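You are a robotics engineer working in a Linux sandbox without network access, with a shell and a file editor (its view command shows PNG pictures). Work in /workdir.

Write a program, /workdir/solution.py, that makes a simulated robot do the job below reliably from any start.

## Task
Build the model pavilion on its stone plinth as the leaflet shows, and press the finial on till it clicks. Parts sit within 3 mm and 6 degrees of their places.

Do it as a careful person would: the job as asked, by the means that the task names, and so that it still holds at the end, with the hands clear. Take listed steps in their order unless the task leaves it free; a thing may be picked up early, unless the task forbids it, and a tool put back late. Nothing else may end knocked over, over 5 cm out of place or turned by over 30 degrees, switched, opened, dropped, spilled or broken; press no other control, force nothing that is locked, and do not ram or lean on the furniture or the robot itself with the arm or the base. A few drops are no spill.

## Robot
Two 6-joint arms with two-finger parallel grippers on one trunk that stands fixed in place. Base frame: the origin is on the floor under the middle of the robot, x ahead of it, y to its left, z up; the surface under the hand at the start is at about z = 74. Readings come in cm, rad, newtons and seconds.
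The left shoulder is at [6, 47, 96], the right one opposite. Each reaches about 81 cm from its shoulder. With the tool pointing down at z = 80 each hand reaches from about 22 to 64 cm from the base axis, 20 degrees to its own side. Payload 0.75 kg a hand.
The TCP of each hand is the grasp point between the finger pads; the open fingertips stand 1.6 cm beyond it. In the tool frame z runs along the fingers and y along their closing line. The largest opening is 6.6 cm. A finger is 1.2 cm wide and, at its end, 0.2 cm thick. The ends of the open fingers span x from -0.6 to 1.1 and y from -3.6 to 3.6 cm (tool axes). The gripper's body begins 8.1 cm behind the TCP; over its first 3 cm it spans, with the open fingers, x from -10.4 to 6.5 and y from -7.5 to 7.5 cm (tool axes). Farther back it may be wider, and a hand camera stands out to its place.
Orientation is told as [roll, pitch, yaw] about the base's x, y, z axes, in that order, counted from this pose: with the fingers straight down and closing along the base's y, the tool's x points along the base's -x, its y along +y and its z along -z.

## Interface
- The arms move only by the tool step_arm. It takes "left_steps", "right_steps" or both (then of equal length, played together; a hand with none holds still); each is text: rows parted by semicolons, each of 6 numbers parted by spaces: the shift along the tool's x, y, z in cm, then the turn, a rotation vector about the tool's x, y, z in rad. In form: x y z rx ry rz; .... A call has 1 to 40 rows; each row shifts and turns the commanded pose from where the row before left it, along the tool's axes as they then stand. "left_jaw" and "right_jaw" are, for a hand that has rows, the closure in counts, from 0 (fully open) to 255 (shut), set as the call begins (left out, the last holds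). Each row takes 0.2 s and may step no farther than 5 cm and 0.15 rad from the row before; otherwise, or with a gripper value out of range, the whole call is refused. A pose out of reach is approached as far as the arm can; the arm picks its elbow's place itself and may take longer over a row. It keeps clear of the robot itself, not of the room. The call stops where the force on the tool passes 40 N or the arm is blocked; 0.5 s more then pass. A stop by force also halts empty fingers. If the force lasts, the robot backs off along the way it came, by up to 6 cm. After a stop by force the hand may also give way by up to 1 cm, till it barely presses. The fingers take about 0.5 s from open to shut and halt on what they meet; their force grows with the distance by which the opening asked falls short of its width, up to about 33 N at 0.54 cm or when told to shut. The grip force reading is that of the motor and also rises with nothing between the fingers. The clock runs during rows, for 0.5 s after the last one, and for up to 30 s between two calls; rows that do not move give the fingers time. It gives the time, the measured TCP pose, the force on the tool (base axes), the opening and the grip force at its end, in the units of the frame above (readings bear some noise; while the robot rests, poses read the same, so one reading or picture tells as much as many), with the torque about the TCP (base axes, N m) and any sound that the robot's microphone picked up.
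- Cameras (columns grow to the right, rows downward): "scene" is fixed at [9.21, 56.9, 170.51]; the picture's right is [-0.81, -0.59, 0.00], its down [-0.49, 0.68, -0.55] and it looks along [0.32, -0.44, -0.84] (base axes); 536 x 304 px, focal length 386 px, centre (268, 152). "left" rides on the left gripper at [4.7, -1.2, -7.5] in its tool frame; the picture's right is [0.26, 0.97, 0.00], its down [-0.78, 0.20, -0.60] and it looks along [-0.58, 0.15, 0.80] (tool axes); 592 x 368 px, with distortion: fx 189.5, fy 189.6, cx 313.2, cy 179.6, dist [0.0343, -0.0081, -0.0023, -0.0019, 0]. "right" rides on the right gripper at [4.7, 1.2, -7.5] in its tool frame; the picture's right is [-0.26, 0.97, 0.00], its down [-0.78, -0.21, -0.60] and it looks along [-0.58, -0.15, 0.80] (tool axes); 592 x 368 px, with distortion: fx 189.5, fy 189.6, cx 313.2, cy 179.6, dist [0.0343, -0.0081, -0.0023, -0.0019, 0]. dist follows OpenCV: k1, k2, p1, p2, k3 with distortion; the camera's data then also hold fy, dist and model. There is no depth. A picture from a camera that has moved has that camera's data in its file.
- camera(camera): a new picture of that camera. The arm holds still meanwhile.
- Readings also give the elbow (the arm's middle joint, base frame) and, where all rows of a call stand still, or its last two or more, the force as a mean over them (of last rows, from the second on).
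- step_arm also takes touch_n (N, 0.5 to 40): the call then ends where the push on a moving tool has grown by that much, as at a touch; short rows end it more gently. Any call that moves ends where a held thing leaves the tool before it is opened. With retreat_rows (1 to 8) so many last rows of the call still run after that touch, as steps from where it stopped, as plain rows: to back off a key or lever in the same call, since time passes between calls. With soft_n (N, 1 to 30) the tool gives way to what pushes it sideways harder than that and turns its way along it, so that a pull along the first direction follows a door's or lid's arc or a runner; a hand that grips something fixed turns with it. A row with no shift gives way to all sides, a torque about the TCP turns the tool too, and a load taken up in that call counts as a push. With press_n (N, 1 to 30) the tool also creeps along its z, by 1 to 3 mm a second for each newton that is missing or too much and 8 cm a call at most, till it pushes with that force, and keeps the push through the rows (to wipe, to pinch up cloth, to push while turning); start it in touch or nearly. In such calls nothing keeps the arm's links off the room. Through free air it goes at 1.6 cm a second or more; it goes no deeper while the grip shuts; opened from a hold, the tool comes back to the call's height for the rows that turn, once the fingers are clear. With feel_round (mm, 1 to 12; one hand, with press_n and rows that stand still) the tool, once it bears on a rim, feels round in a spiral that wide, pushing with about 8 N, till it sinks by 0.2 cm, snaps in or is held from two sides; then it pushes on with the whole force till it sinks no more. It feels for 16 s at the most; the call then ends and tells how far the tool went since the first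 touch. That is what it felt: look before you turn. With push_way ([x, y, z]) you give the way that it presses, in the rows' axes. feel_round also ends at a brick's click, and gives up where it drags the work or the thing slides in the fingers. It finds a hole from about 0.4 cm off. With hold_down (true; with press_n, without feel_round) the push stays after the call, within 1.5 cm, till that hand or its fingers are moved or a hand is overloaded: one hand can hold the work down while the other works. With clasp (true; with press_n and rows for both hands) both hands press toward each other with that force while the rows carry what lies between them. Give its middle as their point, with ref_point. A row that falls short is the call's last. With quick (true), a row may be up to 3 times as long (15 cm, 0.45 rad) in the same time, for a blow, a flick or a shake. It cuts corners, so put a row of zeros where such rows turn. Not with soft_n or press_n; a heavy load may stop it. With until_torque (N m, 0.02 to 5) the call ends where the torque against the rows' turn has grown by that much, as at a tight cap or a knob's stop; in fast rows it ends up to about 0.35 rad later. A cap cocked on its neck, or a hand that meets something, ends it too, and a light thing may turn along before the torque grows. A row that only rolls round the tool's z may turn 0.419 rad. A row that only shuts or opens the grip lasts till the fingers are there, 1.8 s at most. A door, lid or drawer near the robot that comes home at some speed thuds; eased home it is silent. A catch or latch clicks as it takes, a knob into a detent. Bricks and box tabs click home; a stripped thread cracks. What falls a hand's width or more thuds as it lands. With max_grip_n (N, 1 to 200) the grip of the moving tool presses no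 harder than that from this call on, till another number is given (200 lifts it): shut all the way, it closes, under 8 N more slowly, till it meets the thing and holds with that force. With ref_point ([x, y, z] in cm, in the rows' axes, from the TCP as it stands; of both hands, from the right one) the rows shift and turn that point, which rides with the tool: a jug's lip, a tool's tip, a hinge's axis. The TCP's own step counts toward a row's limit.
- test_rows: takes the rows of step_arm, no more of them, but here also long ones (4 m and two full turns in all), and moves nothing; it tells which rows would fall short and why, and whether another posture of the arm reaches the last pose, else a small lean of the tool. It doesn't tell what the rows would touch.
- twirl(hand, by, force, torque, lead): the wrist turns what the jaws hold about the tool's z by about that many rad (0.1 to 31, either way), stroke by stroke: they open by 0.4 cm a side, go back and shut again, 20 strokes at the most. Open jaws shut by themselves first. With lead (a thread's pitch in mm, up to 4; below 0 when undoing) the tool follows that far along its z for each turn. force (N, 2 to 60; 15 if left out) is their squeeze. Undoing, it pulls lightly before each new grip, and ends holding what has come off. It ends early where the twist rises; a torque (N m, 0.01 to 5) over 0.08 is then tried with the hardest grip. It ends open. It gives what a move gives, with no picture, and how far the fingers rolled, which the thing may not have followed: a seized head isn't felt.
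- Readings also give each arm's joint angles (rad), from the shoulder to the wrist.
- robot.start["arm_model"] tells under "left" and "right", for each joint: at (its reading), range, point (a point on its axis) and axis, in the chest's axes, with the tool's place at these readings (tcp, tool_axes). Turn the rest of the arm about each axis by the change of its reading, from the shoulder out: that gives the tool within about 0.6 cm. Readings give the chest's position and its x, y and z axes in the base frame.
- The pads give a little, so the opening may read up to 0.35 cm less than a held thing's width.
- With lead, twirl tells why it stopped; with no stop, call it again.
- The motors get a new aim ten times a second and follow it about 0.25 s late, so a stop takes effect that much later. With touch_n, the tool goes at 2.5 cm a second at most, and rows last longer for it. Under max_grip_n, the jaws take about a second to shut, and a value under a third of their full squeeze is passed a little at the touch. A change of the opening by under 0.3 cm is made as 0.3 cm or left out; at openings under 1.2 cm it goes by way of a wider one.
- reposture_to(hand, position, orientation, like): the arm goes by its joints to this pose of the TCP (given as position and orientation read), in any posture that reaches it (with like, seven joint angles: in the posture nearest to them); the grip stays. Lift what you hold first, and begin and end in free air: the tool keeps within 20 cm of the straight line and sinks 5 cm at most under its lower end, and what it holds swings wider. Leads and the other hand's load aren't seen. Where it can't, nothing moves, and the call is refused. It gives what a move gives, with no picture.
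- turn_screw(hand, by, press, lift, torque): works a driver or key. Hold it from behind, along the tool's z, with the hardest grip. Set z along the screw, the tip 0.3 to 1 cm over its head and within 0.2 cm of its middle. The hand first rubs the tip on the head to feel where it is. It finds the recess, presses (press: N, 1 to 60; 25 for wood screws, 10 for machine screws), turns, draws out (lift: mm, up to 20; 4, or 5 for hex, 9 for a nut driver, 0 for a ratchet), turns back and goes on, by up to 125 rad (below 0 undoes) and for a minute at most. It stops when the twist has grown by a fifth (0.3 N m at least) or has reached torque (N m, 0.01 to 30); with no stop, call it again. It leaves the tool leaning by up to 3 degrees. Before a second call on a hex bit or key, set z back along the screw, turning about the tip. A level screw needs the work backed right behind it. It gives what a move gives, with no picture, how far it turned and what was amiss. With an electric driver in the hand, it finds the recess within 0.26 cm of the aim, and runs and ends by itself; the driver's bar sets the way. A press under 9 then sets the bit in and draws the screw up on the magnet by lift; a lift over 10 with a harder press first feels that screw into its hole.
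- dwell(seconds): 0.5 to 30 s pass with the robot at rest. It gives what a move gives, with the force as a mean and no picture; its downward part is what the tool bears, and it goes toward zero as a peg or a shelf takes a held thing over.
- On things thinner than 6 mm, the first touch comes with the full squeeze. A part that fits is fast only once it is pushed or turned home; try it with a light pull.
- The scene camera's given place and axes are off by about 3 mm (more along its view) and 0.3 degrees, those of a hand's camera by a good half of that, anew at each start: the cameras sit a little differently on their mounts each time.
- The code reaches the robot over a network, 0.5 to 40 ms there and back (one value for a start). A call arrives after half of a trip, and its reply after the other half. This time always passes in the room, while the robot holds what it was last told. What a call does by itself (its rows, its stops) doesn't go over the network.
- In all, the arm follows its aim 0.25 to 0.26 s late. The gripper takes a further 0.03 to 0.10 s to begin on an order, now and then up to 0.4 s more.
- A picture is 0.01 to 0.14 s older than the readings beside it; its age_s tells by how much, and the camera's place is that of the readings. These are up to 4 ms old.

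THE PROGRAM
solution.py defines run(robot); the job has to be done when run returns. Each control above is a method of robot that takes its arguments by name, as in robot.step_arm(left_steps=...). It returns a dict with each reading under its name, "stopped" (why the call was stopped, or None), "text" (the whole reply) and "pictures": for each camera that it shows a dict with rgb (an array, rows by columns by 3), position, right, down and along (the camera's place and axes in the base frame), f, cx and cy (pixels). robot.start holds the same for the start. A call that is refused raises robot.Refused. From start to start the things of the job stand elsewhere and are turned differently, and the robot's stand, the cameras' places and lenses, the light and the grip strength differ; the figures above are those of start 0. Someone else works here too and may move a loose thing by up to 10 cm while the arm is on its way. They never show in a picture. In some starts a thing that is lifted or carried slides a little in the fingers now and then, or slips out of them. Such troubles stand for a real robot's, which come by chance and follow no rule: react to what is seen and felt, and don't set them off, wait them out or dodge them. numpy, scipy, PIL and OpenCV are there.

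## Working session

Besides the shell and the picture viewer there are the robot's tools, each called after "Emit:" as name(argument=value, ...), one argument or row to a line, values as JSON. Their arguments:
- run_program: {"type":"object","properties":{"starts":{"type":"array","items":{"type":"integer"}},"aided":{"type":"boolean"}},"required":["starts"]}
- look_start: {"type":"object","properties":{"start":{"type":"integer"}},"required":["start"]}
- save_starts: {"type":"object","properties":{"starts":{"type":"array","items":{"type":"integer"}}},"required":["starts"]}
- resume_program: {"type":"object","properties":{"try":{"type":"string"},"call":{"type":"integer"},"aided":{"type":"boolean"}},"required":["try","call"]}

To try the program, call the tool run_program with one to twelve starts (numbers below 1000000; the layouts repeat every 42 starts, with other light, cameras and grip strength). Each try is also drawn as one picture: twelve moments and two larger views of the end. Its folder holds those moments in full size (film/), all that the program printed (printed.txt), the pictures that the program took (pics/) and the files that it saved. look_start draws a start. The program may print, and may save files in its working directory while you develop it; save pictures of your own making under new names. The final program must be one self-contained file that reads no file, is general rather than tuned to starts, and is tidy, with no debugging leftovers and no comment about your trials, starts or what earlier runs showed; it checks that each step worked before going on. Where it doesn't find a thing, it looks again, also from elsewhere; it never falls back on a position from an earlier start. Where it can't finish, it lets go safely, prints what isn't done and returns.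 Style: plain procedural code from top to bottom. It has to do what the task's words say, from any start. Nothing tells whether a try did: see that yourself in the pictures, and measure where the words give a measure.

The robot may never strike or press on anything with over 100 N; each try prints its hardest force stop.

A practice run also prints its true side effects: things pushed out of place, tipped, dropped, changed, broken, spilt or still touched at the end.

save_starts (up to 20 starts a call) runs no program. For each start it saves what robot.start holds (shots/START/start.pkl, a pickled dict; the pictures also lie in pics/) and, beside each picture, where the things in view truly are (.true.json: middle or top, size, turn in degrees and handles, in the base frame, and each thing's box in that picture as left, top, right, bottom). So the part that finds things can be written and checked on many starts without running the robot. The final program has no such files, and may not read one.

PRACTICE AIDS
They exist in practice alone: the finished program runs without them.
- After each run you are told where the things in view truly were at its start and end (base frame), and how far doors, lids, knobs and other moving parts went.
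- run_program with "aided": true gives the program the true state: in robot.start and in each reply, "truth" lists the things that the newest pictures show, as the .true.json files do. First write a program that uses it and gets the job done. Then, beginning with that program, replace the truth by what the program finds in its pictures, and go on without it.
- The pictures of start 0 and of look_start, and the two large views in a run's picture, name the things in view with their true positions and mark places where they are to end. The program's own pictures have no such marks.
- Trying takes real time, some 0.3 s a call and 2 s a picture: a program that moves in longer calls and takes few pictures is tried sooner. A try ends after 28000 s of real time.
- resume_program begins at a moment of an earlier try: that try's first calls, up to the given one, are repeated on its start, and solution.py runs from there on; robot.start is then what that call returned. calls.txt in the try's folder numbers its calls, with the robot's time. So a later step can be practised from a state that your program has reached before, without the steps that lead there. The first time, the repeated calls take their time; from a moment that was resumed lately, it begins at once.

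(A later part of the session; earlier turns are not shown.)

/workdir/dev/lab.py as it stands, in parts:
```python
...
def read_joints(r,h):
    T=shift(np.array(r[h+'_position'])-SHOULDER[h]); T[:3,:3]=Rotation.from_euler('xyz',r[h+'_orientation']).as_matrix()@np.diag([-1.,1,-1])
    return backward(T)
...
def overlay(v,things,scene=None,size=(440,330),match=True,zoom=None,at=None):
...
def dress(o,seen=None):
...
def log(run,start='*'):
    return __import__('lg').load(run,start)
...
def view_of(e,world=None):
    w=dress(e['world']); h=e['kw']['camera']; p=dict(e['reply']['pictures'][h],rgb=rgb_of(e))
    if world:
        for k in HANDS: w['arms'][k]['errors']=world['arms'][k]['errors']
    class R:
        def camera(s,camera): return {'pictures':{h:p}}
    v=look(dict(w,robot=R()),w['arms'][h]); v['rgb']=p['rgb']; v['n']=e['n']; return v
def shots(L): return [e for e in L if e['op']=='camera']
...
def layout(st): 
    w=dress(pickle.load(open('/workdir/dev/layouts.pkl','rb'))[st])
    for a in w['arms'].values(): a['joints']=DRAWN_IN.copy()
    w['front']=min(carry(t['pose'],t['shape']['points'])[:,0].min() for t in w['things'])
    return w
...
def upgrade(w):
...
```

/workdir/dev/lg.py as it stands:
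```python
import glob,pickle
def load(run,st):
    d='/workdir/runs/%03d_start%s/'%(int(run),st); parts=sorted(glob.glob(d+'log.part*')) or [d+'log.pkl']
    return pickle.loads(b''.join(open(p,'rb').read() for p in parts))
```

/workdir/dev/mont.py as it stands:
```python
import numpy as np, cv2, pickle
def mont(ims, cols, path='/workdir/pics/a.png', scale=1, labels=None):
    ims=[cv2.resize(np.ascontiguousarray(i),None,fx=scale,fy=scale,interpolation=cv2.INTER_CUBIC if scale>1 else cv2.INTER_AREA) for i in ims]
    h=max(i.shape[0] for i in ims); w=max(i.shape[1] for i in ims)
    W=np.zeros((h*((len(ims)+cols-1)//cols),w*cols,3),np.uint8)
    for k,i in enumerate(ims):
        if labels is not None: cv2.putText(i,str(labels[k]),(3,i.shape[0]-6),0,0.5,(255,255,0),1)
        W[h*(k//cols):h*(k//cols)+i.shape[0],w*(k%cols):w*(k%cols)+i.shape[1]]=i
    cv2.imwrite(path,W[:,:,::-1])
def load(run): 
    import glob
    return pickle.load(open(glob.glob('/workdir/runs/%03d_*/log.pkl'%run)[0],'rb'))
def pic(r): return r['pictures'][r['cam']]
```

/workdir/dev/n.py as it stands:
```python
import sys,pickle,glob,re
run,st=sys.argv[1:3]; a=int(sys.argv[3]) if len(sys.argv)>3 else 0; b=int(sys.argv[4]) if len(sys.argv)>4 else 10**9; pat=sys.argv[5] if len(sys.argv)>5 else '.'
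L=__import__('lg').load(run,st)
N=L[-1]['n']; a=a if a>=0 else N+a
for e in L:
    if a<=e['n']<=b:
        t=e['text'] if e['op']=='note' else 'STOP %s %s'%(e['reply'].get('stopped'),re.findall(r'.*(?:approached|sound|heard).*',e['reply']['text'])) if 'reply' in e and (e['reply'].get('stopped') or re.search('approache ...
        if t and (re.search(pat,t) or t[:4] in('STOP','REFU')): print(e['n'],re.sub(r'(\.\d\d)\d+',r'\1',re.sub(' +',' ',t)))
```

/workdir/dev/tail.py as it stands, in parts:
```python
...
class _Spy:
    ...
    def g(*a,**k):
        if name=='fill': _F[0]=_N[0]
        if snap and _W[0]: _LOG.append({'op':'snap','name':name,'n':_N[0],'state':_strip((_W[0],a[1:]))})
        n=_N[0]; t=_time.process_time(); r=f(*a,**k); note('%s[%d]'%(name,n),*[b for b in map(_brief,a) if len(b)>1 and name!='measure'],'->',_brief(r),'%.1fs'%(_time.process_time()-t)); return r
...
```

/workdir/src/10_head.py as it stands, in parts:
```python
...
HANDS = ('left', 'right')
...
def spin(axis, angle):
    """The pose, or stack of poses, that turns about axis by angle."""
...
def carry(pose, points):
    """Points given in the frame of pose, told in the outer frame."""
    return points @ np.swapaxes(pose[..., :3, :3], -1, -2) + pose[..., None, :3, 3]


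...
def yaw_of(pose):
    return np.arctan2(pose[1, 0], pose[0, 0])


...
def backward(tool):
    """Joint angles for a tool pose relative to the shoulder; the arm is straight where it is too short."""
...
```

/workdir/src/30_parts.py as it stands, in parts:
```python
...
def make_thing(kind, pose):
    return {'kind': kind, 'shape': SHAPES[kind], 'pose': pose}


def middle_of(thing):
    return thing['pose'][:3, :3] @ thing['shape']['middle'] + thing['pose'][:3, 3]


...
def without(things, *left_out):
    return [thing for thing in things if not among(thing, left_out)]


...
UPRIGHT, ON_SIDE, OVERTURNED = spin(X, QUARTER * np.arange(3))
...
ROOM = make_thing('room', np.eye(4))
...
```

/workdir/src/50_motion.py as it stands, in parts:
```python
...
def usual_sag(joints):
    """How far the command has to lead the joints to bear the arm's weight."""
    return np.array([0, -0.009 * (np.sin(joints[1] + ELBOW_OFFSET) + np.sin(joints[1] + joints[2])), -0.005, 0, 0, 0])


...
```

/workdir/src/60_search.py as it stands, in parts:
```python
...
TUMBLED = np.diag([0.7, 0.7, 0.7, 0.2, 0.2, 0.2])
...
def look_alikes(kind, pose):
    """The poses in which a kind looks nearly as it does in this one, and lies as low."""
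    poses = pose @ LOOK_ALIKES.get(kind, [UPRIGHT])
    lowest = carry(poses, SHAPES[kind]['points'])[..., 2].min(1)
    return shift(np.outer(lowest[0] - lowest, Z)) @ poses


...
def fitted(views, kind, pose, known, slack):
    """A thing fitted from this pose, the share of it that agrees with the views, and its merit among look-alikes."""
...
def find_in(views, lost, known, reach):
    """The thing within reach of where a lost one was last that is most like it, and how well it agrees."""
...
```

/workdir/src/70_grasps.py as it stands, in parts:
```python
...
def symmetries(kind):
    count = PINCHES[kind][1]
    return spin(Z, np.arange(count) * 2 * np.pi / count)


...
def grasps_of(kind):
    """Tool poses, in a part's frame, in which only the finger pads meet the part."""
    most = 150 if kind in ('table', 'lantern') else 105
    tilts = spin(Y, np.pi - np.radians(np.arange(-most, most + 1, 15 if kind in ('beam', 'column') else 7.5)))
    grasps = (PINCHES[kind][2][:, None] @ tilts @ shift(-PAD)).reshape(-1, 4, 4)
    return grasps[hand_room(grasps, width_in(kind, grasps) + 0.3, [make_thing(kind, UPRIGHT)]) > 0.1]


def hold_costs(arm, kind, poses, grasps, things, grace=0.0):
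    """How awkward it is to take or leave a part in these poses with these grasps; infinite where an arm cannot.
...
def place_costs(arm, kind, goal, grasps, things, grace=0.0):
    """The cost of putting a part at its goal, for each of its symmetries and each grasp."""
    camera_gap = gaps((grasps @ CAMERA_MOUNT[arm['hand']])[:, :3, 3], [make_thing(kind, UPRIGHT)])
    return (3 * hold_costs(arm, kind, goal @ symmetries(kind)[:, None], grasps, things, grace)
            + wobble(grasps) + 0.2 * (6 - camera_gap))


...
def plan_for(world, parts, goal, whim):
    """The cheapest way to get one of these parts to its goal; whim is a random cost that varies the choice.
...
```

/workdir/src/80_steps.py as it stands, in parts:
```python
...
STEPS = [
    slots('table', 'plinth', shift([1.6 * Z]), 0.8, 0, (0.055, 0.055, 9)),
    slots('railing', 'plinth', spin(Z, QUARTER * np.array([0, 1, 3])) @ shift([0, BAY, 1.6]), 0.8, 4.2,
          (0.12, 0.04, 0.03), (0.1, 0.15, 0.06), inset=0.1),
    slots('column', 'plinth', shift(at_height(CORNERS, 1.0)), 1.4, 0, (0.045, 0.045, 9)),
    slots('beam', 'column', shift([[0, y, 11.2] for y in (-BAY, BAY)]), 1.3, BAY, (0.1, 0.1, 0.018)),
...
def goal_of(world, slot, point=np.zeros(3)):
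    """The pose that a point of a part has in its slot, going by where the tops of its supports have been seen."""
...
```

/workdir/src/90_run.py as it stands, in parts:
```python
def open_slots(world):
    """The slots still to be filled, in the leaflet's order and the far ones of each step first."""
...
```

```bash
cd /workdir/dev; cat > sg.py <<'E'
exec(open('/workdir/dev/lab.py').read())
import re
E=[]
for st in (1,4,10,15,18,19,20,21):
    L=log(31,st); state={}; pq={}; pc={}
    for e in L:
        if e['op']=='step_arm' and 'reply' in e:
            h='left' if 'left_steps' in e['kw'] else 'right'; q=read_joints(e['reply'],h); c=backward(e['cmd'][h])
            s=state.pop(h,None)
            if s and 'sag' in s:
                mv=q-pq[h]; true=c-q-np.sign(mv)*s['lag']; ok=np.where(np.abs(mv)>0.004,1,np.nan)
                u=usual_sag(s['goal'])
                E.append([(true-x)*ok for x in (s['sag'],u+s['goal']-pq[h],u,u+0.7*(s['goal']-pq[h]))])
            pq[h]=q; pc[h]=c
        if e['op']=='reposture_to': state.pop(e['kw']['hand'],None)
        if e['op']=='note' and e['text'].startswith('travel') and 'True' in e['text']:
            h=e['text'].split()[1]; g=np.array(re.findall(r'-?\d+\.?\d*',e['text'].split('[')[2].split(']')[0]),float); state[h]={'goal':g}
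        if e['op']=='camera':
            for h,s in state.items():
                if 'sag' in s: continue
                a=e['world']['arms'][h]; s.update(sag=a['sag'],lag=a['lag'])
                d=pc[h]-usual_sag(s['goal'])-s['goal']; s['goal']=np.where(np.abs(d)>0.006,pc[h]-usual_sag(s['goal'])-np.sign(d)*a['lag'],s['goal'])
E=1000*np.array(E); print(len(E)); print(np.sqrt(np.nanmean(E**2,0))); print(np.nanmean(E,0)); print(np.nanpercentile(np.abs(E),97,axis=0))
E
python sg.py; cat /tmp/feas_031.txt | tail -n +14
```

```text
304
[[ 3.357 11.408  9.089  5.854  5.686  6.934]
 [ 4.854  6.064  7.817  6.383  6.419  6.749]
 [ 2.03   6.818  6.842  6.568  4.907  5.135]
 [ 3.663  5.327  6.3    5.623  5.406  5.711]]
[[ 0.053 -6.207 -1.551  0.123  0.04  -0.101]
 [-0.696 -0.302  0.733 -0.133 -0.406  0.154]
 [-0.089 -5.016 -4.074 -0.064  0.409  0.674]
 [-0.514 -1.716 -0.709 -0.113 -0.162  0.31 ]]
[[ 8.668 27.388 20.669 13.169 12.368 15.56 ]
 [10.274 14.142 15.35  15.083 13.004 15.905]
 [ 4.628 13.264 15.182 12.612  9.906 10.728]
 [ 8.079 11.987 12.42  12.974 11.786 13.81 ]]
13  l0.8  l2.3  l4.5  l1.9  l3.1  l0.7  l0.5  l0.3  l3.3  l1.1  l2.6 sl1.4  r1.3  l0.2  r0.6  r0.4 4s
14  l0.3  l0.3  l0.4  l1.3  l0.6  l0.4  l1.9  l0.4  l2.0  l1.2  l0.6  l1.1  r0.2  r0.8  r0.4  r0.4 3s
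15  r0.3  r0.2  r0.7  l2.1  l0.4  r0.9  l0.4  l1.2  r0.6  l2.2  l1.1  l0.9  r0.2  r0.4  r0.4  r0.6 3s
16  r0.6  l4.8  l2.4  l1.8  l1.1  l2.2  l0.4  l2.2  l2.2  l2.2  l5.1  l1.2  r0.2  r0.3  r0.4  r0.4 4s
17  l1.5  l2.4  l2.8  l2.0  l0.5  l2.4  l0.3  l2.1  l2.4  l2.4  l2.3  l2.9  r0.2  r0.2  r0.2  r0.4 3s
```

```bash
cd /workdir/dev; python n.py 31 15 770 860 | grep -v trial | cut -c1-170; python show.py 31:15 lantern full raw $(python - <<'E'
import lg
print(*[e['n'] for e in lg.load(31,15) if e['op']=='camera' and e['n']>784][:12])
E
)
```

```text
770 measure[768] -> [0.92 0.63 1. ] 2.1s
770  height 0.06 [-1.94 0.12 0.20 2.40 8.92 -2.81]
770 seat[740] right large roof@ -> None 10.8s
770  height 0.06 [-1.94 0.12 0.20 2.40 8.92 -2.81]
770 fill[730] large roof@ -> True 11.3s
770 plan_for[770] [1] 0.00 -> plan(0.33 right lantern@[ 29.1 -28.9 74. ]) 0.1s
772 travel[770] left [ 0. -0.35 1.75 0. 1.45 0. ] -> True 0.2s
774 travel[770] right [0.63 0.08 2.29 0.04 0.78 2.44] 6.60 -> True 0.5s
775 measure[774] -> [0.8 1. ] 0.1s
778 glide[775] right 0.30 5.80 -> True 0.0s
779 glide[778] right 0.17 -> True 0.0s
780 close_on[775] right lantern@[ 29.1 -28.9 74. ] 5.80 -> True 0.0s
781 glide[780] right -> True 0.0s
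782 glide[781] right -> True 0.0s
782 pick_up[770] plan(0.33 right lantern@[ 28.9 -28.9 77. ]) -> True 0.5s
782  move_on [0.14 inf inf]
784 STOP stopped in row 7 (right hand): the held thing left the tool; the commanded pose is now the measured one ['heard: thud']
786 travel[784] right [ 0. -0.35 1.75 0. 1.45 0. ] -> True 0.1s
788 travel[784] left [-1. 0.72 1.17 -1.43 0.62 -2.77] 6.60 -> True 0.4s
792 travel[789] left [-1.73 1.02 0.7 1.4 1.16 0.43] 6.60 -> True 0.4s
795 travel[793] left [-0.91 0.81 0.88 -0.85 0.85 2.22] 6.60 -> True 0.3s
798 travel[796] left [ 0. -0.35 1.75 0. 1.45 0. ] -> True 0.1s
800 travel[796] right [ 1.85 0.14 2.25 -0.78 1.51 -2. ] 6.60 -> True 0.4s
803 travel[801] right [ 0.81 -0.98 2.49 0.05 1.21 -1.43] 6.60 -> True 0.2s
806 travel[804] right [ 1.02 0.04 1.69 -0.11 1.56 2.75] 6.60 -> True 0.3s
807 find_in[807] [6] lantern@[ 29.9 -27. 92.4] [18] 18 -> (lantern@[ 30.6 -30.7 77.6] 0.81) 2.1s
807 seek[784] lantern@[ 30.6 -30.7 77.6] -> True 4.4s
807 slanting_pick[807] [1] -> plan(inf None None) 0.1s
807 plan_for[807] [1] 0.40 -> plan(inf left lantern@[ 30.6 -30.7 77.6]) 0.5s
807 fill[770] lantern@ -> False 5.9s
809 travel[807] right [ 0. -0.35 1.75 0. 1.45 0. ] -> True 0.2sTraceback (most recent call last):
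  File "/workdir/dev/show.py", line 18, in <module>
    part=min([t for t in w['things'] if kind in(None,t['kind'])],key=lambda t:length(middle_of(t)-carry(v['pose'],np.array([[0,-3,10.]]))[0]))
ValueError: min() iterable argument is empty
```

```bash
cd /workdir/dev; cat > sk.py <<'E'
"""sk.py run start a b: replays find_in on the pictures between calls a and b, shows look-alikes"""
exec(open('/workdir/dev/lab.py').read())
def case(run,st,a,b):
    L=log(run,st); S=[e for e in shots(L) if a<e['n']<=b]; V=[view_of(e) for e in S]; w=dress(S[-1]['world'])
    return w,V,w['lost'][-1]
if __name__=='__main__':
    w,V,lost=case(*map(int,sys.argv[1:5])); t=time.time()
    th,share=find_in(V,lost,w['things'],18); print(th['pose'][:3,3],th['pose'][:3,2],share,time.time()-t)
    for al in look_alikes(th['kind'],th['pose']):
        x,s,m=fitted(V,th['kind'],al,w['things'],TUMBLED); print(middle_of(x),x['pose'][:3,2],round(s,2),round(m,2))
    mont([overlay(v,[th],w['things']+[th],(300,260)) for v in V]+[overlay(v,[],w['things']+[th],(300,260),at=carry(th['pose'],th['shape']['points'])) for v in V],min(6,len(V)))
E
python sk.py 31 15 784 807
```

```text
[ 30.588 -30.656  77.637] [ 0.019  0.007 -1.   ] 0.8115942028985508 1.9876043796539307
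[ 30.623 -30.633  75.76 ] [ 0.018  0.005 -1.   ] 0.8 125.0
[ 30.685 -30.513  75.681] [ 0.422 -0.906  0.03 ] 0.71 90.0
[ 30.625 -30.555  75.701] [ 0.005 -0.001  1.   ] 0.65 78.4
[ 30.72  -30.657  75.592] [-0.393  0.919 -0.034] 0.63 68.3
[ 30.668 -30.761  75.594] [ 0.919  0.395 -0.013] 0.55 23.4
[ 30.611 -30.773  75.589] [-0.915 -0.402  0.019] 0.61 49.7
```

View /workdir/pics/a.png

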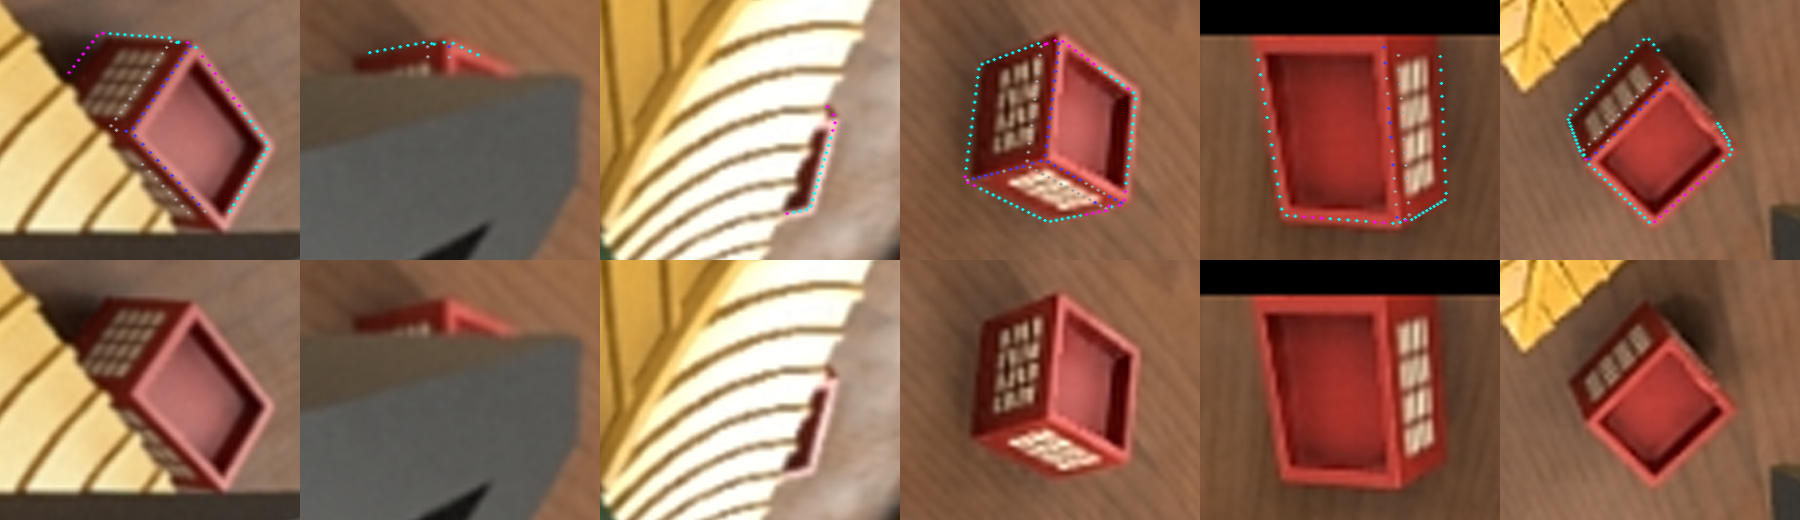

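```bash
cd /workdir/dev; tail -n +19 /tmp/feas_031.txt; python n.py 31 18 1090 1130 | grep -v "trial\|glide" | cut -c1-150; cat > pg.py <<'E'
exec(open('/workdir/dev/lab.py').read())
def snap(run,st,n,name='fill'):
    return dress([e for e in log(run,st) if e['op']=='snap' and e['name']==name and e['n']==n][0]['state'])
if __name__=='__main__':
    w,(slot,)=snap(*map(int,sys.argv[1:4])); kind=slot['kind']; goal=goal_of(w,slot); g=grasps_of(kind)
    parts=[x for x in w['things'] if x['kind']==kind and x.get('site')!='plinth']; th=[ROOM]+without(w['things'],*parts[:len(parts)==1])
    print(goal[:3,3],np.degrees(yaw_of(goal)),[(p['pose'][:3,3],np.degrees(yaw_of(p['pose']))) for p in parts]); print('tilts',np.degrees(np.arccos(-g[:,2,2])).round())
    for h in HANDS:
        a=w['arms'][h]; print(h,'place',place_costs(a,kind,goal,g,th).round(1)); print('pick',hold_costs(a,kind,parts[0]['pose'],symmetries(kind)[:,None]@g,th).round(1))
    p=plan_for(w,parts,goal,0); print(p['stops'][:,:3,3],p['stop costs'],p['onward'],p['cost'])
E
python pg.py 31 18 1090
```

```text
18  l0.2  l2.2  l0.6  l1.4  l1.2  l0.3  l0.4  l0.4  l2.7 sl2.0  l1.8  l1.4 sr0.2  l0.2  r2.2  l0.8 5s
19  l2.7  r5.2  r1.2  r1.1  r1.2  r0.5  r0.8  r1.2  l2.7  l1.9  l9.3  l3.1  r0.2  r0.2  r0.3  r1.3 3s
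20  l1.1  l0.5  l0.4  l2.2  l0.6  l0.4  l2.4  l0.9  l2.5  l1.6  l1.3 sl2.7  r0.3  r0.2  r0.2  r0.4 3s
21  l2.6  l4.5  r0.5  l2.2  l0.9  r0.8  l0.5  l2.6  l2.4  l2.1 l10.5  l2.1  r0.2  r0.2  r0.3  r0.4 3s
22  r0.2  l2.6  l2.0  l2.1  l1.3  l0.3  l2.6  l0.5  l0.9  l1.7  l2.4  l1.8  r0.2  r0.2  r0.3  r0.4 3s
23  r0.2  l1.6  l2.2  l2.1  l0.4  r2.0  l0.4  l2.1  l2.3  l2.0  l1.4 sl2.1  r0.2  r0.4  r0.3  r0.4 4s
24  l0.2  l0.8  l2.6  l1.7  l0.3  l1.9  l0.3  l1.1  l1.2  l2.5  l1.3 sl2.4  r0.2 sl2.2  r0.2  r0.5 4s
25  l0.2  l0.2  l1.0  l2.1  l0.4  l0.3  l1.0  l0.4  l1.7 sr5.3  l0.5 sl2.4  r0.2  r0.2  r0.2  r0.5 4s
26  r0.7  l0.8  l6.3  l2.2  l1.2  l0.4  l2.5  l0.8  l1.1 sl3.9  l8.3 sl2.2  r1.5  r0.4  r0.5  r1.3 5s
27  l0.2  l0.8  r1.1  l2.1  l0.3  l0.7  l0.4  l1.0  l0.6  l0.7  l1.2 sl2.2  r0.2  r0.2  r0.2  r0.4 4s
28  l0.2  l2.3  l0.6  l0.2  l0.4  l0.4  l0.3  l0.4  l0.5  l0.4  l2.4  l0.4  r0.3  r0.3  r0.2  r0.5 3s
29  l0.3  l2.0  l0.3  l2.1  l0.4  l1.8  l0.3  l0.6  l2.1 sl1.7  l0.7  l2.4  r0.2  r0.9  r0.5  r0.4 4s
30  l0.2  l0.2  l1.0  l2.1  l0.4  l0.3  l1.0  l0.4  l1.3  l2.1  l0.4  l2.1  r0.2  r0.2  r0.6  r0.5 3s
31  l0.9  l3.0  l1.2  l3.3  l3.7  l2.1  l0.4  l0.4  l2.0  l1.4  l3.1 sl1.7  r0.6  r0.5  r0.4  r0.4 3s
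32  l0.3  l0.2  l0.2  l2.2  l0.3  l0.4  l1.6  l0.5  l1.4  l1.7  l0.6  l3.0  r0.2  r0.6  r0.2  r0.4 3s
33  l0.2  l0.3  l0.7  l2.6  l0.4  l1.2  l0.3  l0.8  l1.2  r2.2  l1.0  l1.9  r0.2  r0.2  r0.2  r0.4 3s
34  r0.5  r0.9  l0.3  l2.3  l0.5  l0.4  l2.5  l0.9  l2.4  l1.3  l1.8  l2.8  r0.2  r0.2  r0.3  r0.4 3s
35  l1.3  l2.9  r0.8  l2.3  l0.5  r1.3  l0.3  l2.1  l2.6  l2.2  l2.4  l1.8  r0.2  r0.2  r0.4  r0.4 3s
36  r0.2  r0.2  r0.2  r0.8  r0.4  l0.4  r0.4  r0.5  l2.4  l1.8  l2.1  l1.6  r0.2  r0.2  r0.6  r0.5 4s
37  l0.2  l0.2  l0.2  l2.0  l0.4  l0.3  l0.5  l0.5  l0.7  l0.4  l0.3  l1.0  r0.2 sl0.8  r0.6  r0.4 4s
38  l0.4  l0.3  l0.4  l2.1  l0.4  l0.4  l2.5  l0.7  l1.9  l0.7  l0.6  l2.4  r0.2  r2.1  r0.4  r0.4 3s
39  l0.9  l0.2  l1.1  l2.2  l0.4  l0.3  l2.1  l0.6  l1.9  l1.0  l0.7  l1.8  r0.2  r0.5  r0.6  r0.4 3s
1090 measure[1088] -> [0.96 0.87 0.87] 1.1s
1090  height 0.00 [-0.28 0.42 -0.03 8.25 0.41 -1.65]
1090 seat[1002] left beam@ -> None 11.1s
1090  height 0.00 [-0.28 0.42 -0.03 8.25 0.41 -1.65]
1090 fill[989] beam@ -> True 11.7s
1090 slanting_pick[1090] [1] -> plan(0.17 right large roof@[ 55.3 -14.6 74. ]) 0.2s
1090 plan_for[1090] [1] 0.00 -> plan(0.17 right large roof@[ 55.3 -14.6 74. ]) 0.4s
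1092 travel[1090] left [ 0. -0.35 1.75 0. 1.45 0. ] -> True 0.1s
1094 travel[1090] right [ 0.49 0.67 1.32 0.27 0.89 -0.89] 6.60 -> True 0.4s
1095 measure[1094] -> [0.95 1. ] 0.1s
1100 close_on[1095] right large roof@[ 55.3 -14.7 74. ] 9.10 -> True 0.0s
1102 pick_up[1090] plan(0.17 right large roof@[ 55. -14.7 76.6]) -> True 0.5s
1102  move_on [inf inf inf]
1104 travel[1102] right [ 0.48 0.8 1.15 0.36 1.26 -1.81] -> True 0.0s
1105 measure[1104] -> [0.92 1. ] 0.1s
1105  grip [-1.33 0.20 0.07 -0.42 1.46 1.29]
1110 let_go[1107] right 6.87 -> None 0.0s
1110 put_down[1102] right -> True 0.1s
1110 set_aside[1102] right -> None 0.1s
1110 slanting_pick[1110] [1] -> plan(0.17 right large roof@[ 50. -16. 74.]) 0.2s
1110 plan_for[1110] [1] 0.40 -> plan(0.17 right large roof@[ 50. -16. 74.]) 0.4s
1112 travel[1110] right [ 0.44 0.68 1.29 0.37 1.17 -1.63] 6.60 -> True 0.0s
1113 measure[1112] -> [0.92 1. ] 0.1s
1116 close_on[1113] right large roof@[ 50.1 -16. 74. ] 9.10 -> True 0.0s
1118 pick_up[1110] plan(0.17 right large roof@[ 50. -16. 76.9]) -> True 0.1s
1118  move_on [inf inf inf]
1120 travel[1118] right [ 0.72 0.61 1.51 -0.43 0.77 0.91] -> True 0.6s
1121 measure[1120] -> [0.63 1. ] 0.1s
1121  grip [ 1.31 0.03 -0.66 11.91 -4.11 21.63]
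1129 let_go[1126] right 6.87 -> None 0.0s
1129 put_down[1118] right -> True 0.7s
1129 set_aside[1118] right -> None 0.7s
1129 slanting_pick[1129] [1] -> plan(0.17 right large roof@[ 50. -16. 74.]) 0.2s
1129 plan_for[1129] [1] 0.80 -> plan(0.17 right large roof@[ 50. -16. 74.]) 0.4s
[55.155  8.399 85.898] 93.60745122108831 [(array([ 55.342, -14.595,  74.   ]), np.float64(-99.76855582428564))]
tilts [75. 67. 60. 52. 45. 38. 30. 22. 15.  7.  0.  7. 15. 23. 30. 38. 45. 52. 60. 68. 75.]
left place [[1.1 1.1 1.  1.  1.  1.1 1.5 2.5 inf inf inf inf inf inf inf inf inf inf inf inf inf]
 [1.1 1.1 1.  1.  0.9 0.9 1.1 1.9 inf inf inf inf inf inf inf inf inf inf inf inf inf]
 [inf inf inf inf inf inf inf inf inf inf inf inf inf inf 1.2 0.6 0.3 0.4 0.6 0.8 1.1]
 [inf inf inf inf inf inf inf inf inf inf inf inf inf 1.9 0.8 0.4 0.3 0.4 0.6 0.8 1.1]]
pick [[inf inf inf inf inf inf inf inf inf inf inf inf inf inf inf inf inf inf inf inf inf]
 [inf inf inf inf inf inf inf inf inf inf inf inf inf inf inf inf inf inf inf inf inf]
 [inf inf inf inf inf inf inf inf inf inf inf inf inf inf inf inf inf inf inf inf inf]
 [inf inf inf inf inf inf inf inf inf inf inf inf inf inf inf inf inf inf inf inf inf]]
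right place [[inf inf inf inf inf inf inf inf inf inf inf inf inf inf inf inf inf inf inf inf inf]
 [inf inf inf inf inf inf inf inf inf inf inf inf inf inf inf inf inf inf inf inf inf]
 [inf inf inf inf inf inf inf inf inf inf inf inf inf inf inf inf inf inf inf inf inf]
 [inf inf inf inf inf inf inf inf inf inf inf inf inf inf inf inf inf inf inf inf inf]]
pick [[inf inf 0.6 0.2 0.2 0.2 0.1 0.1 0.1 0.3 0.9 inf inf inf inf inf inf inf inf inf inf]
 [inf inf inf inf inf inf inf inf inf inf inf 0.3 0.1 0.  0.  0.  0.  0.  0.  0.  0.1]
 [inf inf inf inf inf inf inf inf inf inf inf 0.4 0.1 0.  0.  0.  0.  0.  0.  0.  0.2]
 [inf inf 0.6 0.2 0.2 0.2 0.1 0.1 0.1 0.3 0.9 inf inf inf inf inf inf inf inf inf inf]]
[[ 50. -16.  74.]
 [ 50. -16.  74.]
 [ 50. -16.  74.]
 [ 58.  32.  74.]
 [ 58.  32.  74.]
 [ 58.  32.  74.]
 [ 56. -22.  74.]
 [ 56. -22.  74.]
 [ 56. -22.  74.]] [  inf   inf   inf 2.254 2.254 2.277   inf   inf   inf] {'left': array([1.117, 1.079, 1.027, 0.962, 0.884, 0.888, 1.137, 1.898, 2.332, 2.294, 2.264, 2.254, 2.254, 1.914, 0.832, 0.394, 0.254, 0.362, 0.591, 0.83 , 1.077]), 'right': array([inf, inf, inf, inf, inf, inf, inf, inf, inf, inf, inf, inf, inf, inf, inf, inf, inf, inf, inf, inf, inf])} 0.17450000000000007
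```

```bash
cd /workdir/dev; cat > top.py <<'E'
exec(open('/workdir/dev/pg.py').read().split("if __name__")[0])
def top(w,extra=(),k=5):
    im=np.full((80*k,150*k,3),255,np.uint8); P=lambda p:np.c_[(75-p[:,1])*k,(80-p[:,0])*k].astype(np.int32)
    C=dict(red=(200,0,0),green=(0,150,0),yellow=(220,200,0),stone=(130,130,130),tan=(200,150,100),gold=(250,150,0),black=(0,0,0))
    for x in range(0,80,10): cv2.line(im,(0,x*k),(150*k,x*k),(225,)*3)
    for y in range(5,150,10): cv2.line(im,(y*k,0),(y*k,80*k),(225,)*3)
    for t in w['things']+[ROOM]+list(extra):
        for b in t['shape']['solids']: cv2.polylines(im,[cv2.convexHull(P(carry(t['pose'],b['points'])))],True,C[b['colour']])
    return im
if __name__=='__main__':
    mont([top(snap(31,18,1090)[0]),top(layout(18)),top(layout(9)),top(layout(21))],2)
E
python top.py; python - <<'E'
exec(open('/workdir/dev/lab.py').read())
w=layout(9); w['plinth']['place']=UPRIGHT; upgrade(w); S=open_slots(w); slot=S[1]; g=grasps_of('railing'); goal=goal_of(w,slot)
print(goal[:3,3],np.degrees(yaw_of(goal)),w['plinth']['pose'][:3,3])
tb=[t for t in w['things'] if t['kind']=='table'][0]
for name in('no table','table'):
  if name=='table': tb['pose']=goal_of(w,S[0])
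  for gr in (0,0.05,0.1,0.2):
    print(name,gr,[(np.isfinite(c).sum(),c.min().round(1)) for h in HANDS for c in [place_costs(w['arms'][h],'railing',goal,g,[ROOM]+w['things'],gr)]])
E
```

```text
[58.812  0.775 75.6  ] -91.51223310469352 [53.314  0.92  74.   ]
no table 0 [(np.int64(0), np.float64(inf)), (np.int64(0), np.float64(inf))]
no table 0.05 [(np.int64(0), np.float64(inf)), (np.int64(0), np.float64(inf))]
no table 0.1 [(np.int64(0), np.float64(inf)), (np.int64(0), np.float64(inf))]
no table 0.2 [(np.int64(0), np.float64(inf)), (np.int64(4), np.float64(7.0))]
table 0 [(np.int64(0), np.float64(inf)), (np.int64(0), np.float64(inf))]
table 0.05 [(np.int64(0), np.float64(inf)), (np.int64(0), np.float64(inf))]
table 0.1 [(np.int64(0), np.float64(inf)), (np.int64(0), np.float64(inf))]
table 0.2 [(np.int64(0), np.float64(inf)), (np.int64(4), np.float64(7.0))]
```

View /workdir/pics/a.png

```text
The path /workdir/pics/a.png does not exist. Please provide a valid path.
```

```bash
cd /workdir/dev; python top.py
```

```text
(no output)
```

View /workdir/pics/a.png

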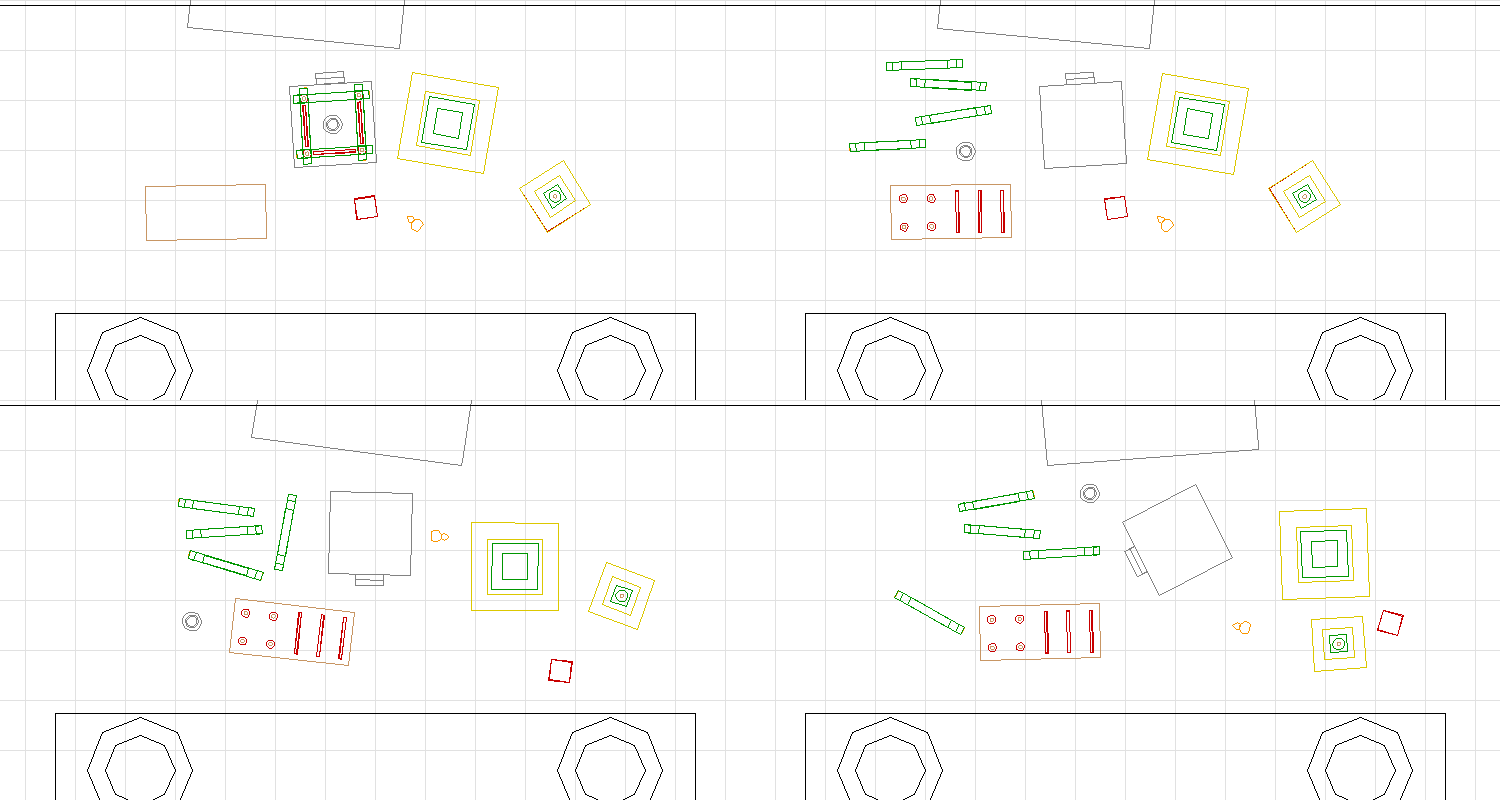

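```bash
cd /workdir/dev; cat > turn.py <<'E'
exec(open('/workdir/dev/lab.py').read())
for st in map(int,sys.argv[1:]):
    w=layout(st); p=w['plinth']; p['place']=UPRIGHT; upgrade(w); P=p['pose']; o=[]
    for d in (-25,-15,0,15,25):
        p['pose']=P@spin(Z,np.radians(d)); th=[ROOM]+[t for t in w['things'] if t['kind'] not in('railing','column','beam')]; c=[]
        for slot in sum(STEPS[:7],[]):
            k=slot['kind']; goal=p['pose']@slot['place']; g=grasps_of(k); g=g[np.abs(g[:,2,1])<0.5]
            if k not in('table','column'): c.append(min(hold_costs(w['arms'][h],k,goal@symmetries(k)[:,None],g,th).min() for h in HANDS))
            th.append(make_thing(k,goal))
        c=np.minimum(c,9.9); o.append('%.1f %.1f %.1f'%(c[:3].max(),c[3:7].max(),c[7:].max()))
    print('%2d'%st,P[:2,3].round(),' | '.join(o),flush=True)
E
python turn.py $(seq 0 19) > /tmp/t1 & python turn.py $(seq 20 39) > /tmp/t2; wait; cat /tmp/t1 /tmp/t2; python - <<'E'
import pickle,glob
s=pickle.load(open(glob.glob('/workdir/shots/*/start.pkl')[0],'rb')); print([j['range'] for j in s['arm_model']['left']['joints']] if 'joints' in s['arm_model']['left'] else s['arm_model']['left'])
E
```

```text
 0 [37.  1.] 0.0 0.0 0.0 | 0.0 0.0 0.0 | 0.0 0.0 0.0 | 0.0 0.0 0.0 | 0.0 0.0 0.0
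 1 [46. -2.] 0.0 0.0 0.0 | 0.0 0.0 0.0 | 0.0 0.0 0.0 | 0.0 0.0 0.0 | 0.0 0.0 0.0
 2 [51. -0.] 0.1 0.1 0.0 | 0.0 0.0 0.0 | 0.8 0.0 0.0 | 0.0 0.0 0.0 | 0.1 0.1 0.0
 3 [48.  4.] 0.0 0.1 0.0 | 0.0 0.0 0.0 | 0.0 0.0 0.0 | 0.0 0.0 0.0 | 0.0 0.0 0.0
 4 [50.  3.] 0.2 0.0 0.0 | 0.2 0.0 0.0 | 0.0 0.1 0.0 | 0.1 0.1 0.0 | 0.1 0.4 0.0
 5 [40.  7.] 0.0 0.0 0.0 | 0.0 0.0 0.0 | 0.0 0.0 0.0 | 0.0 0.0 0.0 | 0.0 0.0 0.0
 6 [34.  5.] 0.0 0.0 0.0 | 0.0 0.0 0.0 | 0.0 0.0 0.0 | 0.0 0.0 0.0 | 0.0 0.0 0.0
 7 [46. -9.] 0.0 0.0 0.0 | 0.0 0.0 0.0 | 0.0 0.0 0.0 | 0.3 0.1 0.0 | 0.3 0.0 0.0
 8 [33. -4.] 0.0 0.0 0.0 | 0.0 0.0 0.0 | 0.0 0.0 0.0 | 0.0 0.0 0.0 | 0.0 0.0 0.0
 9 [53.  1.] 0.1 0.1 0.1 | 0.2 0.2 0.0 | 9.9 0.4 0.0 | 0.2 0.1 0.0 | 0.1 0.2 0.0
10 [54. -9.] 0.3 0.9 0.0 | 0.3 0.6 0.0 | 0.6 0.1 0.0 | 9.9 0.1 0.0 | 1.1 0.1 0.0
11 [ 52. -13.] 1.1 0.4 0.0 | 0.9 0.3 0.0 | 0.2 0.0 0.0 | 0.0 0.0 0.0 | 0.3 0.2 0.0
12 [49.  4.] 0.1 0.0 0.0 | 0.1 0.0 0.0 | 0.2 0.0 0.0 | 0.0 0.0 0.0 | 0.0 0.1 0.0
13 [55.  2.] 0.7 0.4 0.0 | 9.9 0.6 0.0 | 0.4 0.0 0.0 | 0.2 0.3 0.1 | 0.2 0.3 0.1
14 [38. -8.] 0.0 0.0 0.0 | 0.0 0.0 0.0 | 0.0 0.0 0.0 | 0.0 0.0 0.0 | 0.0 0.0 0.0
15 [ 33. -11.] 0.0 0.0 0.0 | 0.0 0.0 0.0 | 0.0 0.0 0.0 | 0.0 0.0 0.0 | 0.0 0.0 0.0
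16 [52. -6.] 0.1 0.0 0.0 | 0.0 0.0 0.0 | 0.7 0.9 0.0 | 1.7 9.9 0.0 | 1.1 0.6 0.0
17 [49. -6.] 0.0 0.0 0.0 | 0.3 0.1 0.0 | 0.2 0.4 0.0 | 0.1 0.4 0.0 | 0.1 0.5 0.0
18 [55.  8.] 0.1 0.1 0.0 | 0.1 0.5 0.0 | 0.6 0.3 0.0 | 1.1 0.9 0.0 | 1.2 0.7 0.0
19 [ 58. -12.] 1.5 0.3 0.0 | 9.9 0.1 0.0 | 1.2 9.9 0.0 | 9.9 9.9 0.0 | 9.9 9.9 0.0
20 [47. -7.] 0.2 0.2 0.0 | 0.0 0.0 0.0 | 0.1 0.0 0.0 | 0.0 0.0 0.0 | 0.0 0.0 0.0
21 [ 52. -11.] 0.4 0.2 0.0 | 1.9 1.3 0.0 | 1.0 9.9 0.0 | 0.7 1.0 0.0 | 0.5 0.6 0.0
22 [43. -9.] 0.0 0.0 0.0 | 0.0 0.0 0.0 | 0.0 0.0 0.0 | 0.0 0.0 0.0 | 0.0 0.0 0.0
23 [46. -6.] 0.0 0.0 0.0 | 0.0 0.0 0.0 | 0.5 0.1 0.0 | 0.4 0.3 0.0 | 0.2 0.2 0.0
24 [41. -7.] 0.0 0.0 0.0 | 0.0 0.0 0.0 | 0.0 0.0 0.0 | 0.0 0.0 0.0 | 0.0 0.0 0.0
25 [41. -3.] 0.0 0.0 0.0 | 0.0 0.0 0.0 | 0.0 0.0 0.0 | 0.0 0.0 0.0 | 0.0 0.0 0.0
26 [55. -2.] 0.2 0.2 0.1 | 0.1 0.3 0.0 | 1.2 9.9 0.0 | 9.9 9.9 0.0 | 1.7 9.9 0.0
27 [33. -9.] 0.0 0.0 0.0 | 0.0 0.0 0.0 | 0.0 0.0 0.0 | 0.0 0.0 0.0 | 0.0 0.0 0.0
28 [45.  4.] 0.0 0.0 0.0 | 0.0 0.0 0.0 | 0.0 0.0 0.0 | 0.0 0.1 0.0 | 0.0 0.0 0.0
29 [48. -2.] 0.0 0.0 0.0 | 0.0 0.0 0.0 | 0.1 0.0 0.0 | 0.0 0.0 0.0 | 0.0 0.0 0.0
30 [38. -4.] 0.0 0.0 0.0 | 0.0 0.0 0.0 | 0.0 0.0 0.0 | 0.0 0.0 0.0 | 0.0 0.0 0.0
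31 [54.  0.] 0.2 0.1 0.0 | 0.6 0.3 0.1 | 0.4 0.3 0.1 | 0.4 0.4 0.1 | 0.5 0.2 0.1
32 [36. -7.] 0.0 0.0 0.0 | 0.0 0.0 0.0 | 0.0 0.0 0.0 | 0.0 0.0 0.0 | 0.0 0.0 0.0
33 [41. -4.] 0.0 0.0 0.0 | 0.0 0.0 0.0 | 0.0 0.0 0.0 | 0.0 0.0 0.0 | 0.0 0.0 0.0
34 [46. -7.] 0.1 0.1 0.0 | 0.0 0.0 0.0 | 0.0 0.0 0.0 | 0.0 0.0 0.0 | 0.0 0.0 0.0
35 [50. -6.] 0.0 0.0 0.0 | 0.0 0.1 0.0 | 0.4 0.0 0.0 | 0.2 0.0 0.0 | 0.2 0.0 0.0
36 [ 32. -17.] 0.0 0.0 0.0 | 0.0 0.0 0.0 | 0.0 0.0 0.0 | 0.0 0.0 0.0 | 0.0 0.0 0.0
37 [32. -4.] 0.0 0.0 0.0 | 0.0 0.0 0.0 | 0.0 0.0 0.0 | 0.0 0.0 0.0 | 0.0 0.0 0.0
38 [47. -1.] 0.0 0.0 0.0 | 0.0 0.0 0.0 | 0.0 0.0 0.0 | 0.0 0.0 0.0 | 0.0 0.1 0.0
39 [43. -5.] 0.0 0.0 0.0 | 0.0 0.0 0.0 | 0.0 0.0 0.0 | 0.0 0.0 0.0 | 0.0 0.0 0.0
{'at': [0.50649, -0.13683, 0.0, 1.92754, -0.00017, 1.37096, 0.50405], 'range': [[-3.05433, 3.05433], [-1.81514, 1.22173], [0.0, 0.0], [0.03491, 3.10669], [-3.05433, 3.05433], [-1.8326, 2.19911], [-3.05433, 3.05433]], 'point': [[6.0, 47.0, -4.8], [6.0, 47.0, 0.0], [6.0, 47.0, 0.0], [7.58, 46.12, 30.53], [24.65, 36.66, 26.17], [33.18, 31.92, 23.99], [33.0, 32.03, 13.51]], 'axis': [[0.0, 0.0, -1.0], [0.4851, 0.8745, 0.0], [0.0, 0.0, 0.0], [0.4851, 0.8745, 0.0], [-0.8534, 0.4734, 0.2182], [0.4851, 0.8745, 0.0001], [0.0176, -0.0099, 0.9998]], 'slides': [False, False, False, False, False, False, False], 'tcp': [32.84, 32.12, 4.02], 'tool_axes': [[-0.9999, 0.0016, 0.0168], [0.0017, 1.0, 0.0099], [-0.0168, 0.0099, -0.9998]]}
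```

```bash
cd /workdir/dev; cat sim.py; cat rp.py reg.py | head -60; cat /workdir/runs/031_start{1,15}/printed.txt | cut -c1-200; cat /workdir/runs/029_start14/printed.txt
```

```text
exec(open('/workdir/dev/lab.py').read())
class Sim:
    Refused=ValueError
    def __init__(s,seed):
        s.g=np.random.default_rng(seed); s.lag=np.array([5.5,13,10,2.5,2.5,6.5])*1e-3*s.g.uniform(.7,1.4,6); s.q=DRAWN_IN.copy(); s.c=forward(s.q); s.n=np.zeros(6); s.l=s.c.copy()
        p={'f':1,'cx':1,'cy':1,'rgb':np.zeros((3,3,3))}; s.start=s.r()|{'pictures':{'left':p,'right':p}}
    def r(s):
        T=nudged(forward(s.q),s.g.normal(size=6)*np.repeat([.007,.001],3)); o={'stopped':None,'text':''}
        for h in HANDS: o|={h+'_position':T[:3,3]+SHOULDER[h],h+'_orientation':Rotation.from_matrix(T[:3,:3]*[-1,1,-1]).as_euler('xyz'),h+'_width':3,h+'_joint angles':list(np.insert((s.q/.00153).round(),2,0))}
        return o
    def reposture_to(s,**k): return s.r()
    def step_arm(s,left_steps,**k):
        for r in left_steps.split(';'):
            s.c=s.c@nudged(np.eye(4),np.array(r.split(),float)); d=difference(s.c,s.l)
            if length(d[:3])>.05 or length(d[3:])>.0087:
                s.n[:3]=s.g.normal(0,.05,3); s.l=s.c.copy()
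                if length(d[3:])>.003: s.n[3:]=s.g.normal(0,.003,3)
            a=backward(nudged(s.l,s.n))-usual_sag(s.q)*1.3; s.q=np.clip(s.q,a-s.lag,a+s.lag)
        return s.r()
park=lambda *a:None; surroundings=lambda *a:[]
def report(R):
    for r in R.reshape(-1,4,7,R.shape[-1]).transpose(1,0,2,3):
        r=r.reshape(-1,r.shape[-1]); print('calls %.1f'%r[:,0].mean(),'rms',np.sqrt((r[:,1:7]**2).mean(0))*MM,'p50/90',np.percentile(length(r[:,1:3])*10,[50,90]))
np.set_printoptions(precision=2)
if len(sys.argv)>1:
    for f in sorted(glob.glob('/workdir/runs/%s_*/R.npy'%sys.argv[1])): R=np.load(f); report(R); print(R[-1,-6:]*1000)
else:
    exec(open('e8.py').read()); report(np.array([trial(Sim(k)) for k in range(6)]))
"""rp.py tag: replays a sample of two-camera sights; compares with the tag given second"""
exec(open('/workdir/dev/lab.py').read())
if os.environ.get('SRC'):
    for f in sorted(glob.glob(os.environ['SRC']+'/[0-9]*.py')): exec(open(f).read())
note=lambda *a:None
out={}
for run,st,every in (27,3,9),(27,11,5),(27,5,9),(27,17,10),(27,8,12),(28,14,4):
    L=log(run,st); N=[]; slot=None
    for a,e in zip([x for x in L if x['op']!='note'],[x for x in L if x['op']!='note'][2:]):
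        if e['op']=='snap': slot=e['state'][1][1] if e['name']=='seat' else None
        if e['op']=='fit' and a['op']=='camera' and slot and slot['kind']!='finial' and any(x['held'] for x in e['world']['arms'].values()): N.append((e['n'],slot))
    for n,slot in N[::every]:
        w,arms=replayed(L,n-1); arm=[a for a in arms if a['held']][0]; t=time.time()
        sh=measure(w,arms,[in_hand(arm)]+site_groups(w,'plinth'),4*VIEW_SLACK); goal=goal_of(w,slot)
        out[run,st,n,slot['kind']]=np.r_[sh,time.time()-t,difference(arm['held']['pose'],goal)@weighing(goal,[0.005,0.005,5e-5],10,1000)]
pickle.dump(out,open('/tmp/rp_%s.pkl'%sys.argv[1],'wb')); A=np.array(list(out.values()))
print(sys.argv[1],len(A),A[:,:4].mean(0),np.percentile(A[:,:3],10,axis=0))
if sys.argv[2:]:
    while not os.path.exists('/tmp/rp_%s.pkl'%sys.argv[2]): time.sleep(2)
    old=pickle.load(open('/tmp/rp_%s.pkl'%sys.argv[2],'rb'))
    for k in out:
        d=out[k]-old[k]
        if abs(d[:3]).max()>0.12 or length(d[4:7])>0.8: print(*k,old[k][:3].round(2),out[k][:3].round(2),old[k][4:7].round(1),out[k][4:7].round(1))
"""survey regression: reg.py starts"""
exec(open('/workdir/dev/lab.py').read())
for st in map(int,sys.argv[1:]):
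    run=max(int(f.split('/')[3][:3]) for f in glob.glob('/workdir/runs/01[4-7]_start%d/log.pkl'%st)+glob.glob('/workdir/runs/020_start%d/log.pkl'%st))
    L=log(run,st); t=time.time(); ok,w,V=resurvey(L,G); ref=layout(st); bad=[]
    for r in ref['things']:
        c=[x for x in w['things'] if x['kind']==r['kind']]
        if not c: bad.append(r['kind']+' missing'); continue
        x=min(c,key=lambda x:length(middle_of(x)-middle_of(r))); d=length(middle_of(x)-middle_of(r))
        if d>0.4+(r['kind']=='leaflet') or abs(x['pose'][2,2]-r['pose'][2,2])>.3: bad.append('%s %.1f %.1f/%.1f'%(r['kind'],d,x['pose'][2,2],r['pose'][2,2]))
    print(st,ok,'%.0fs'%(time.time()-t),bad,[x['kind'] for x in w['lost']],flush=True)
The pavilion is built.
calls 1619 pictures 317 cpu 178 real 3438
Not done. Still to be placed: lantern, small roof, finial
calls 809 pictures 163 cpu 123 real 1980
[]
calls 340 pictures 64 cpu 118 real 937
```

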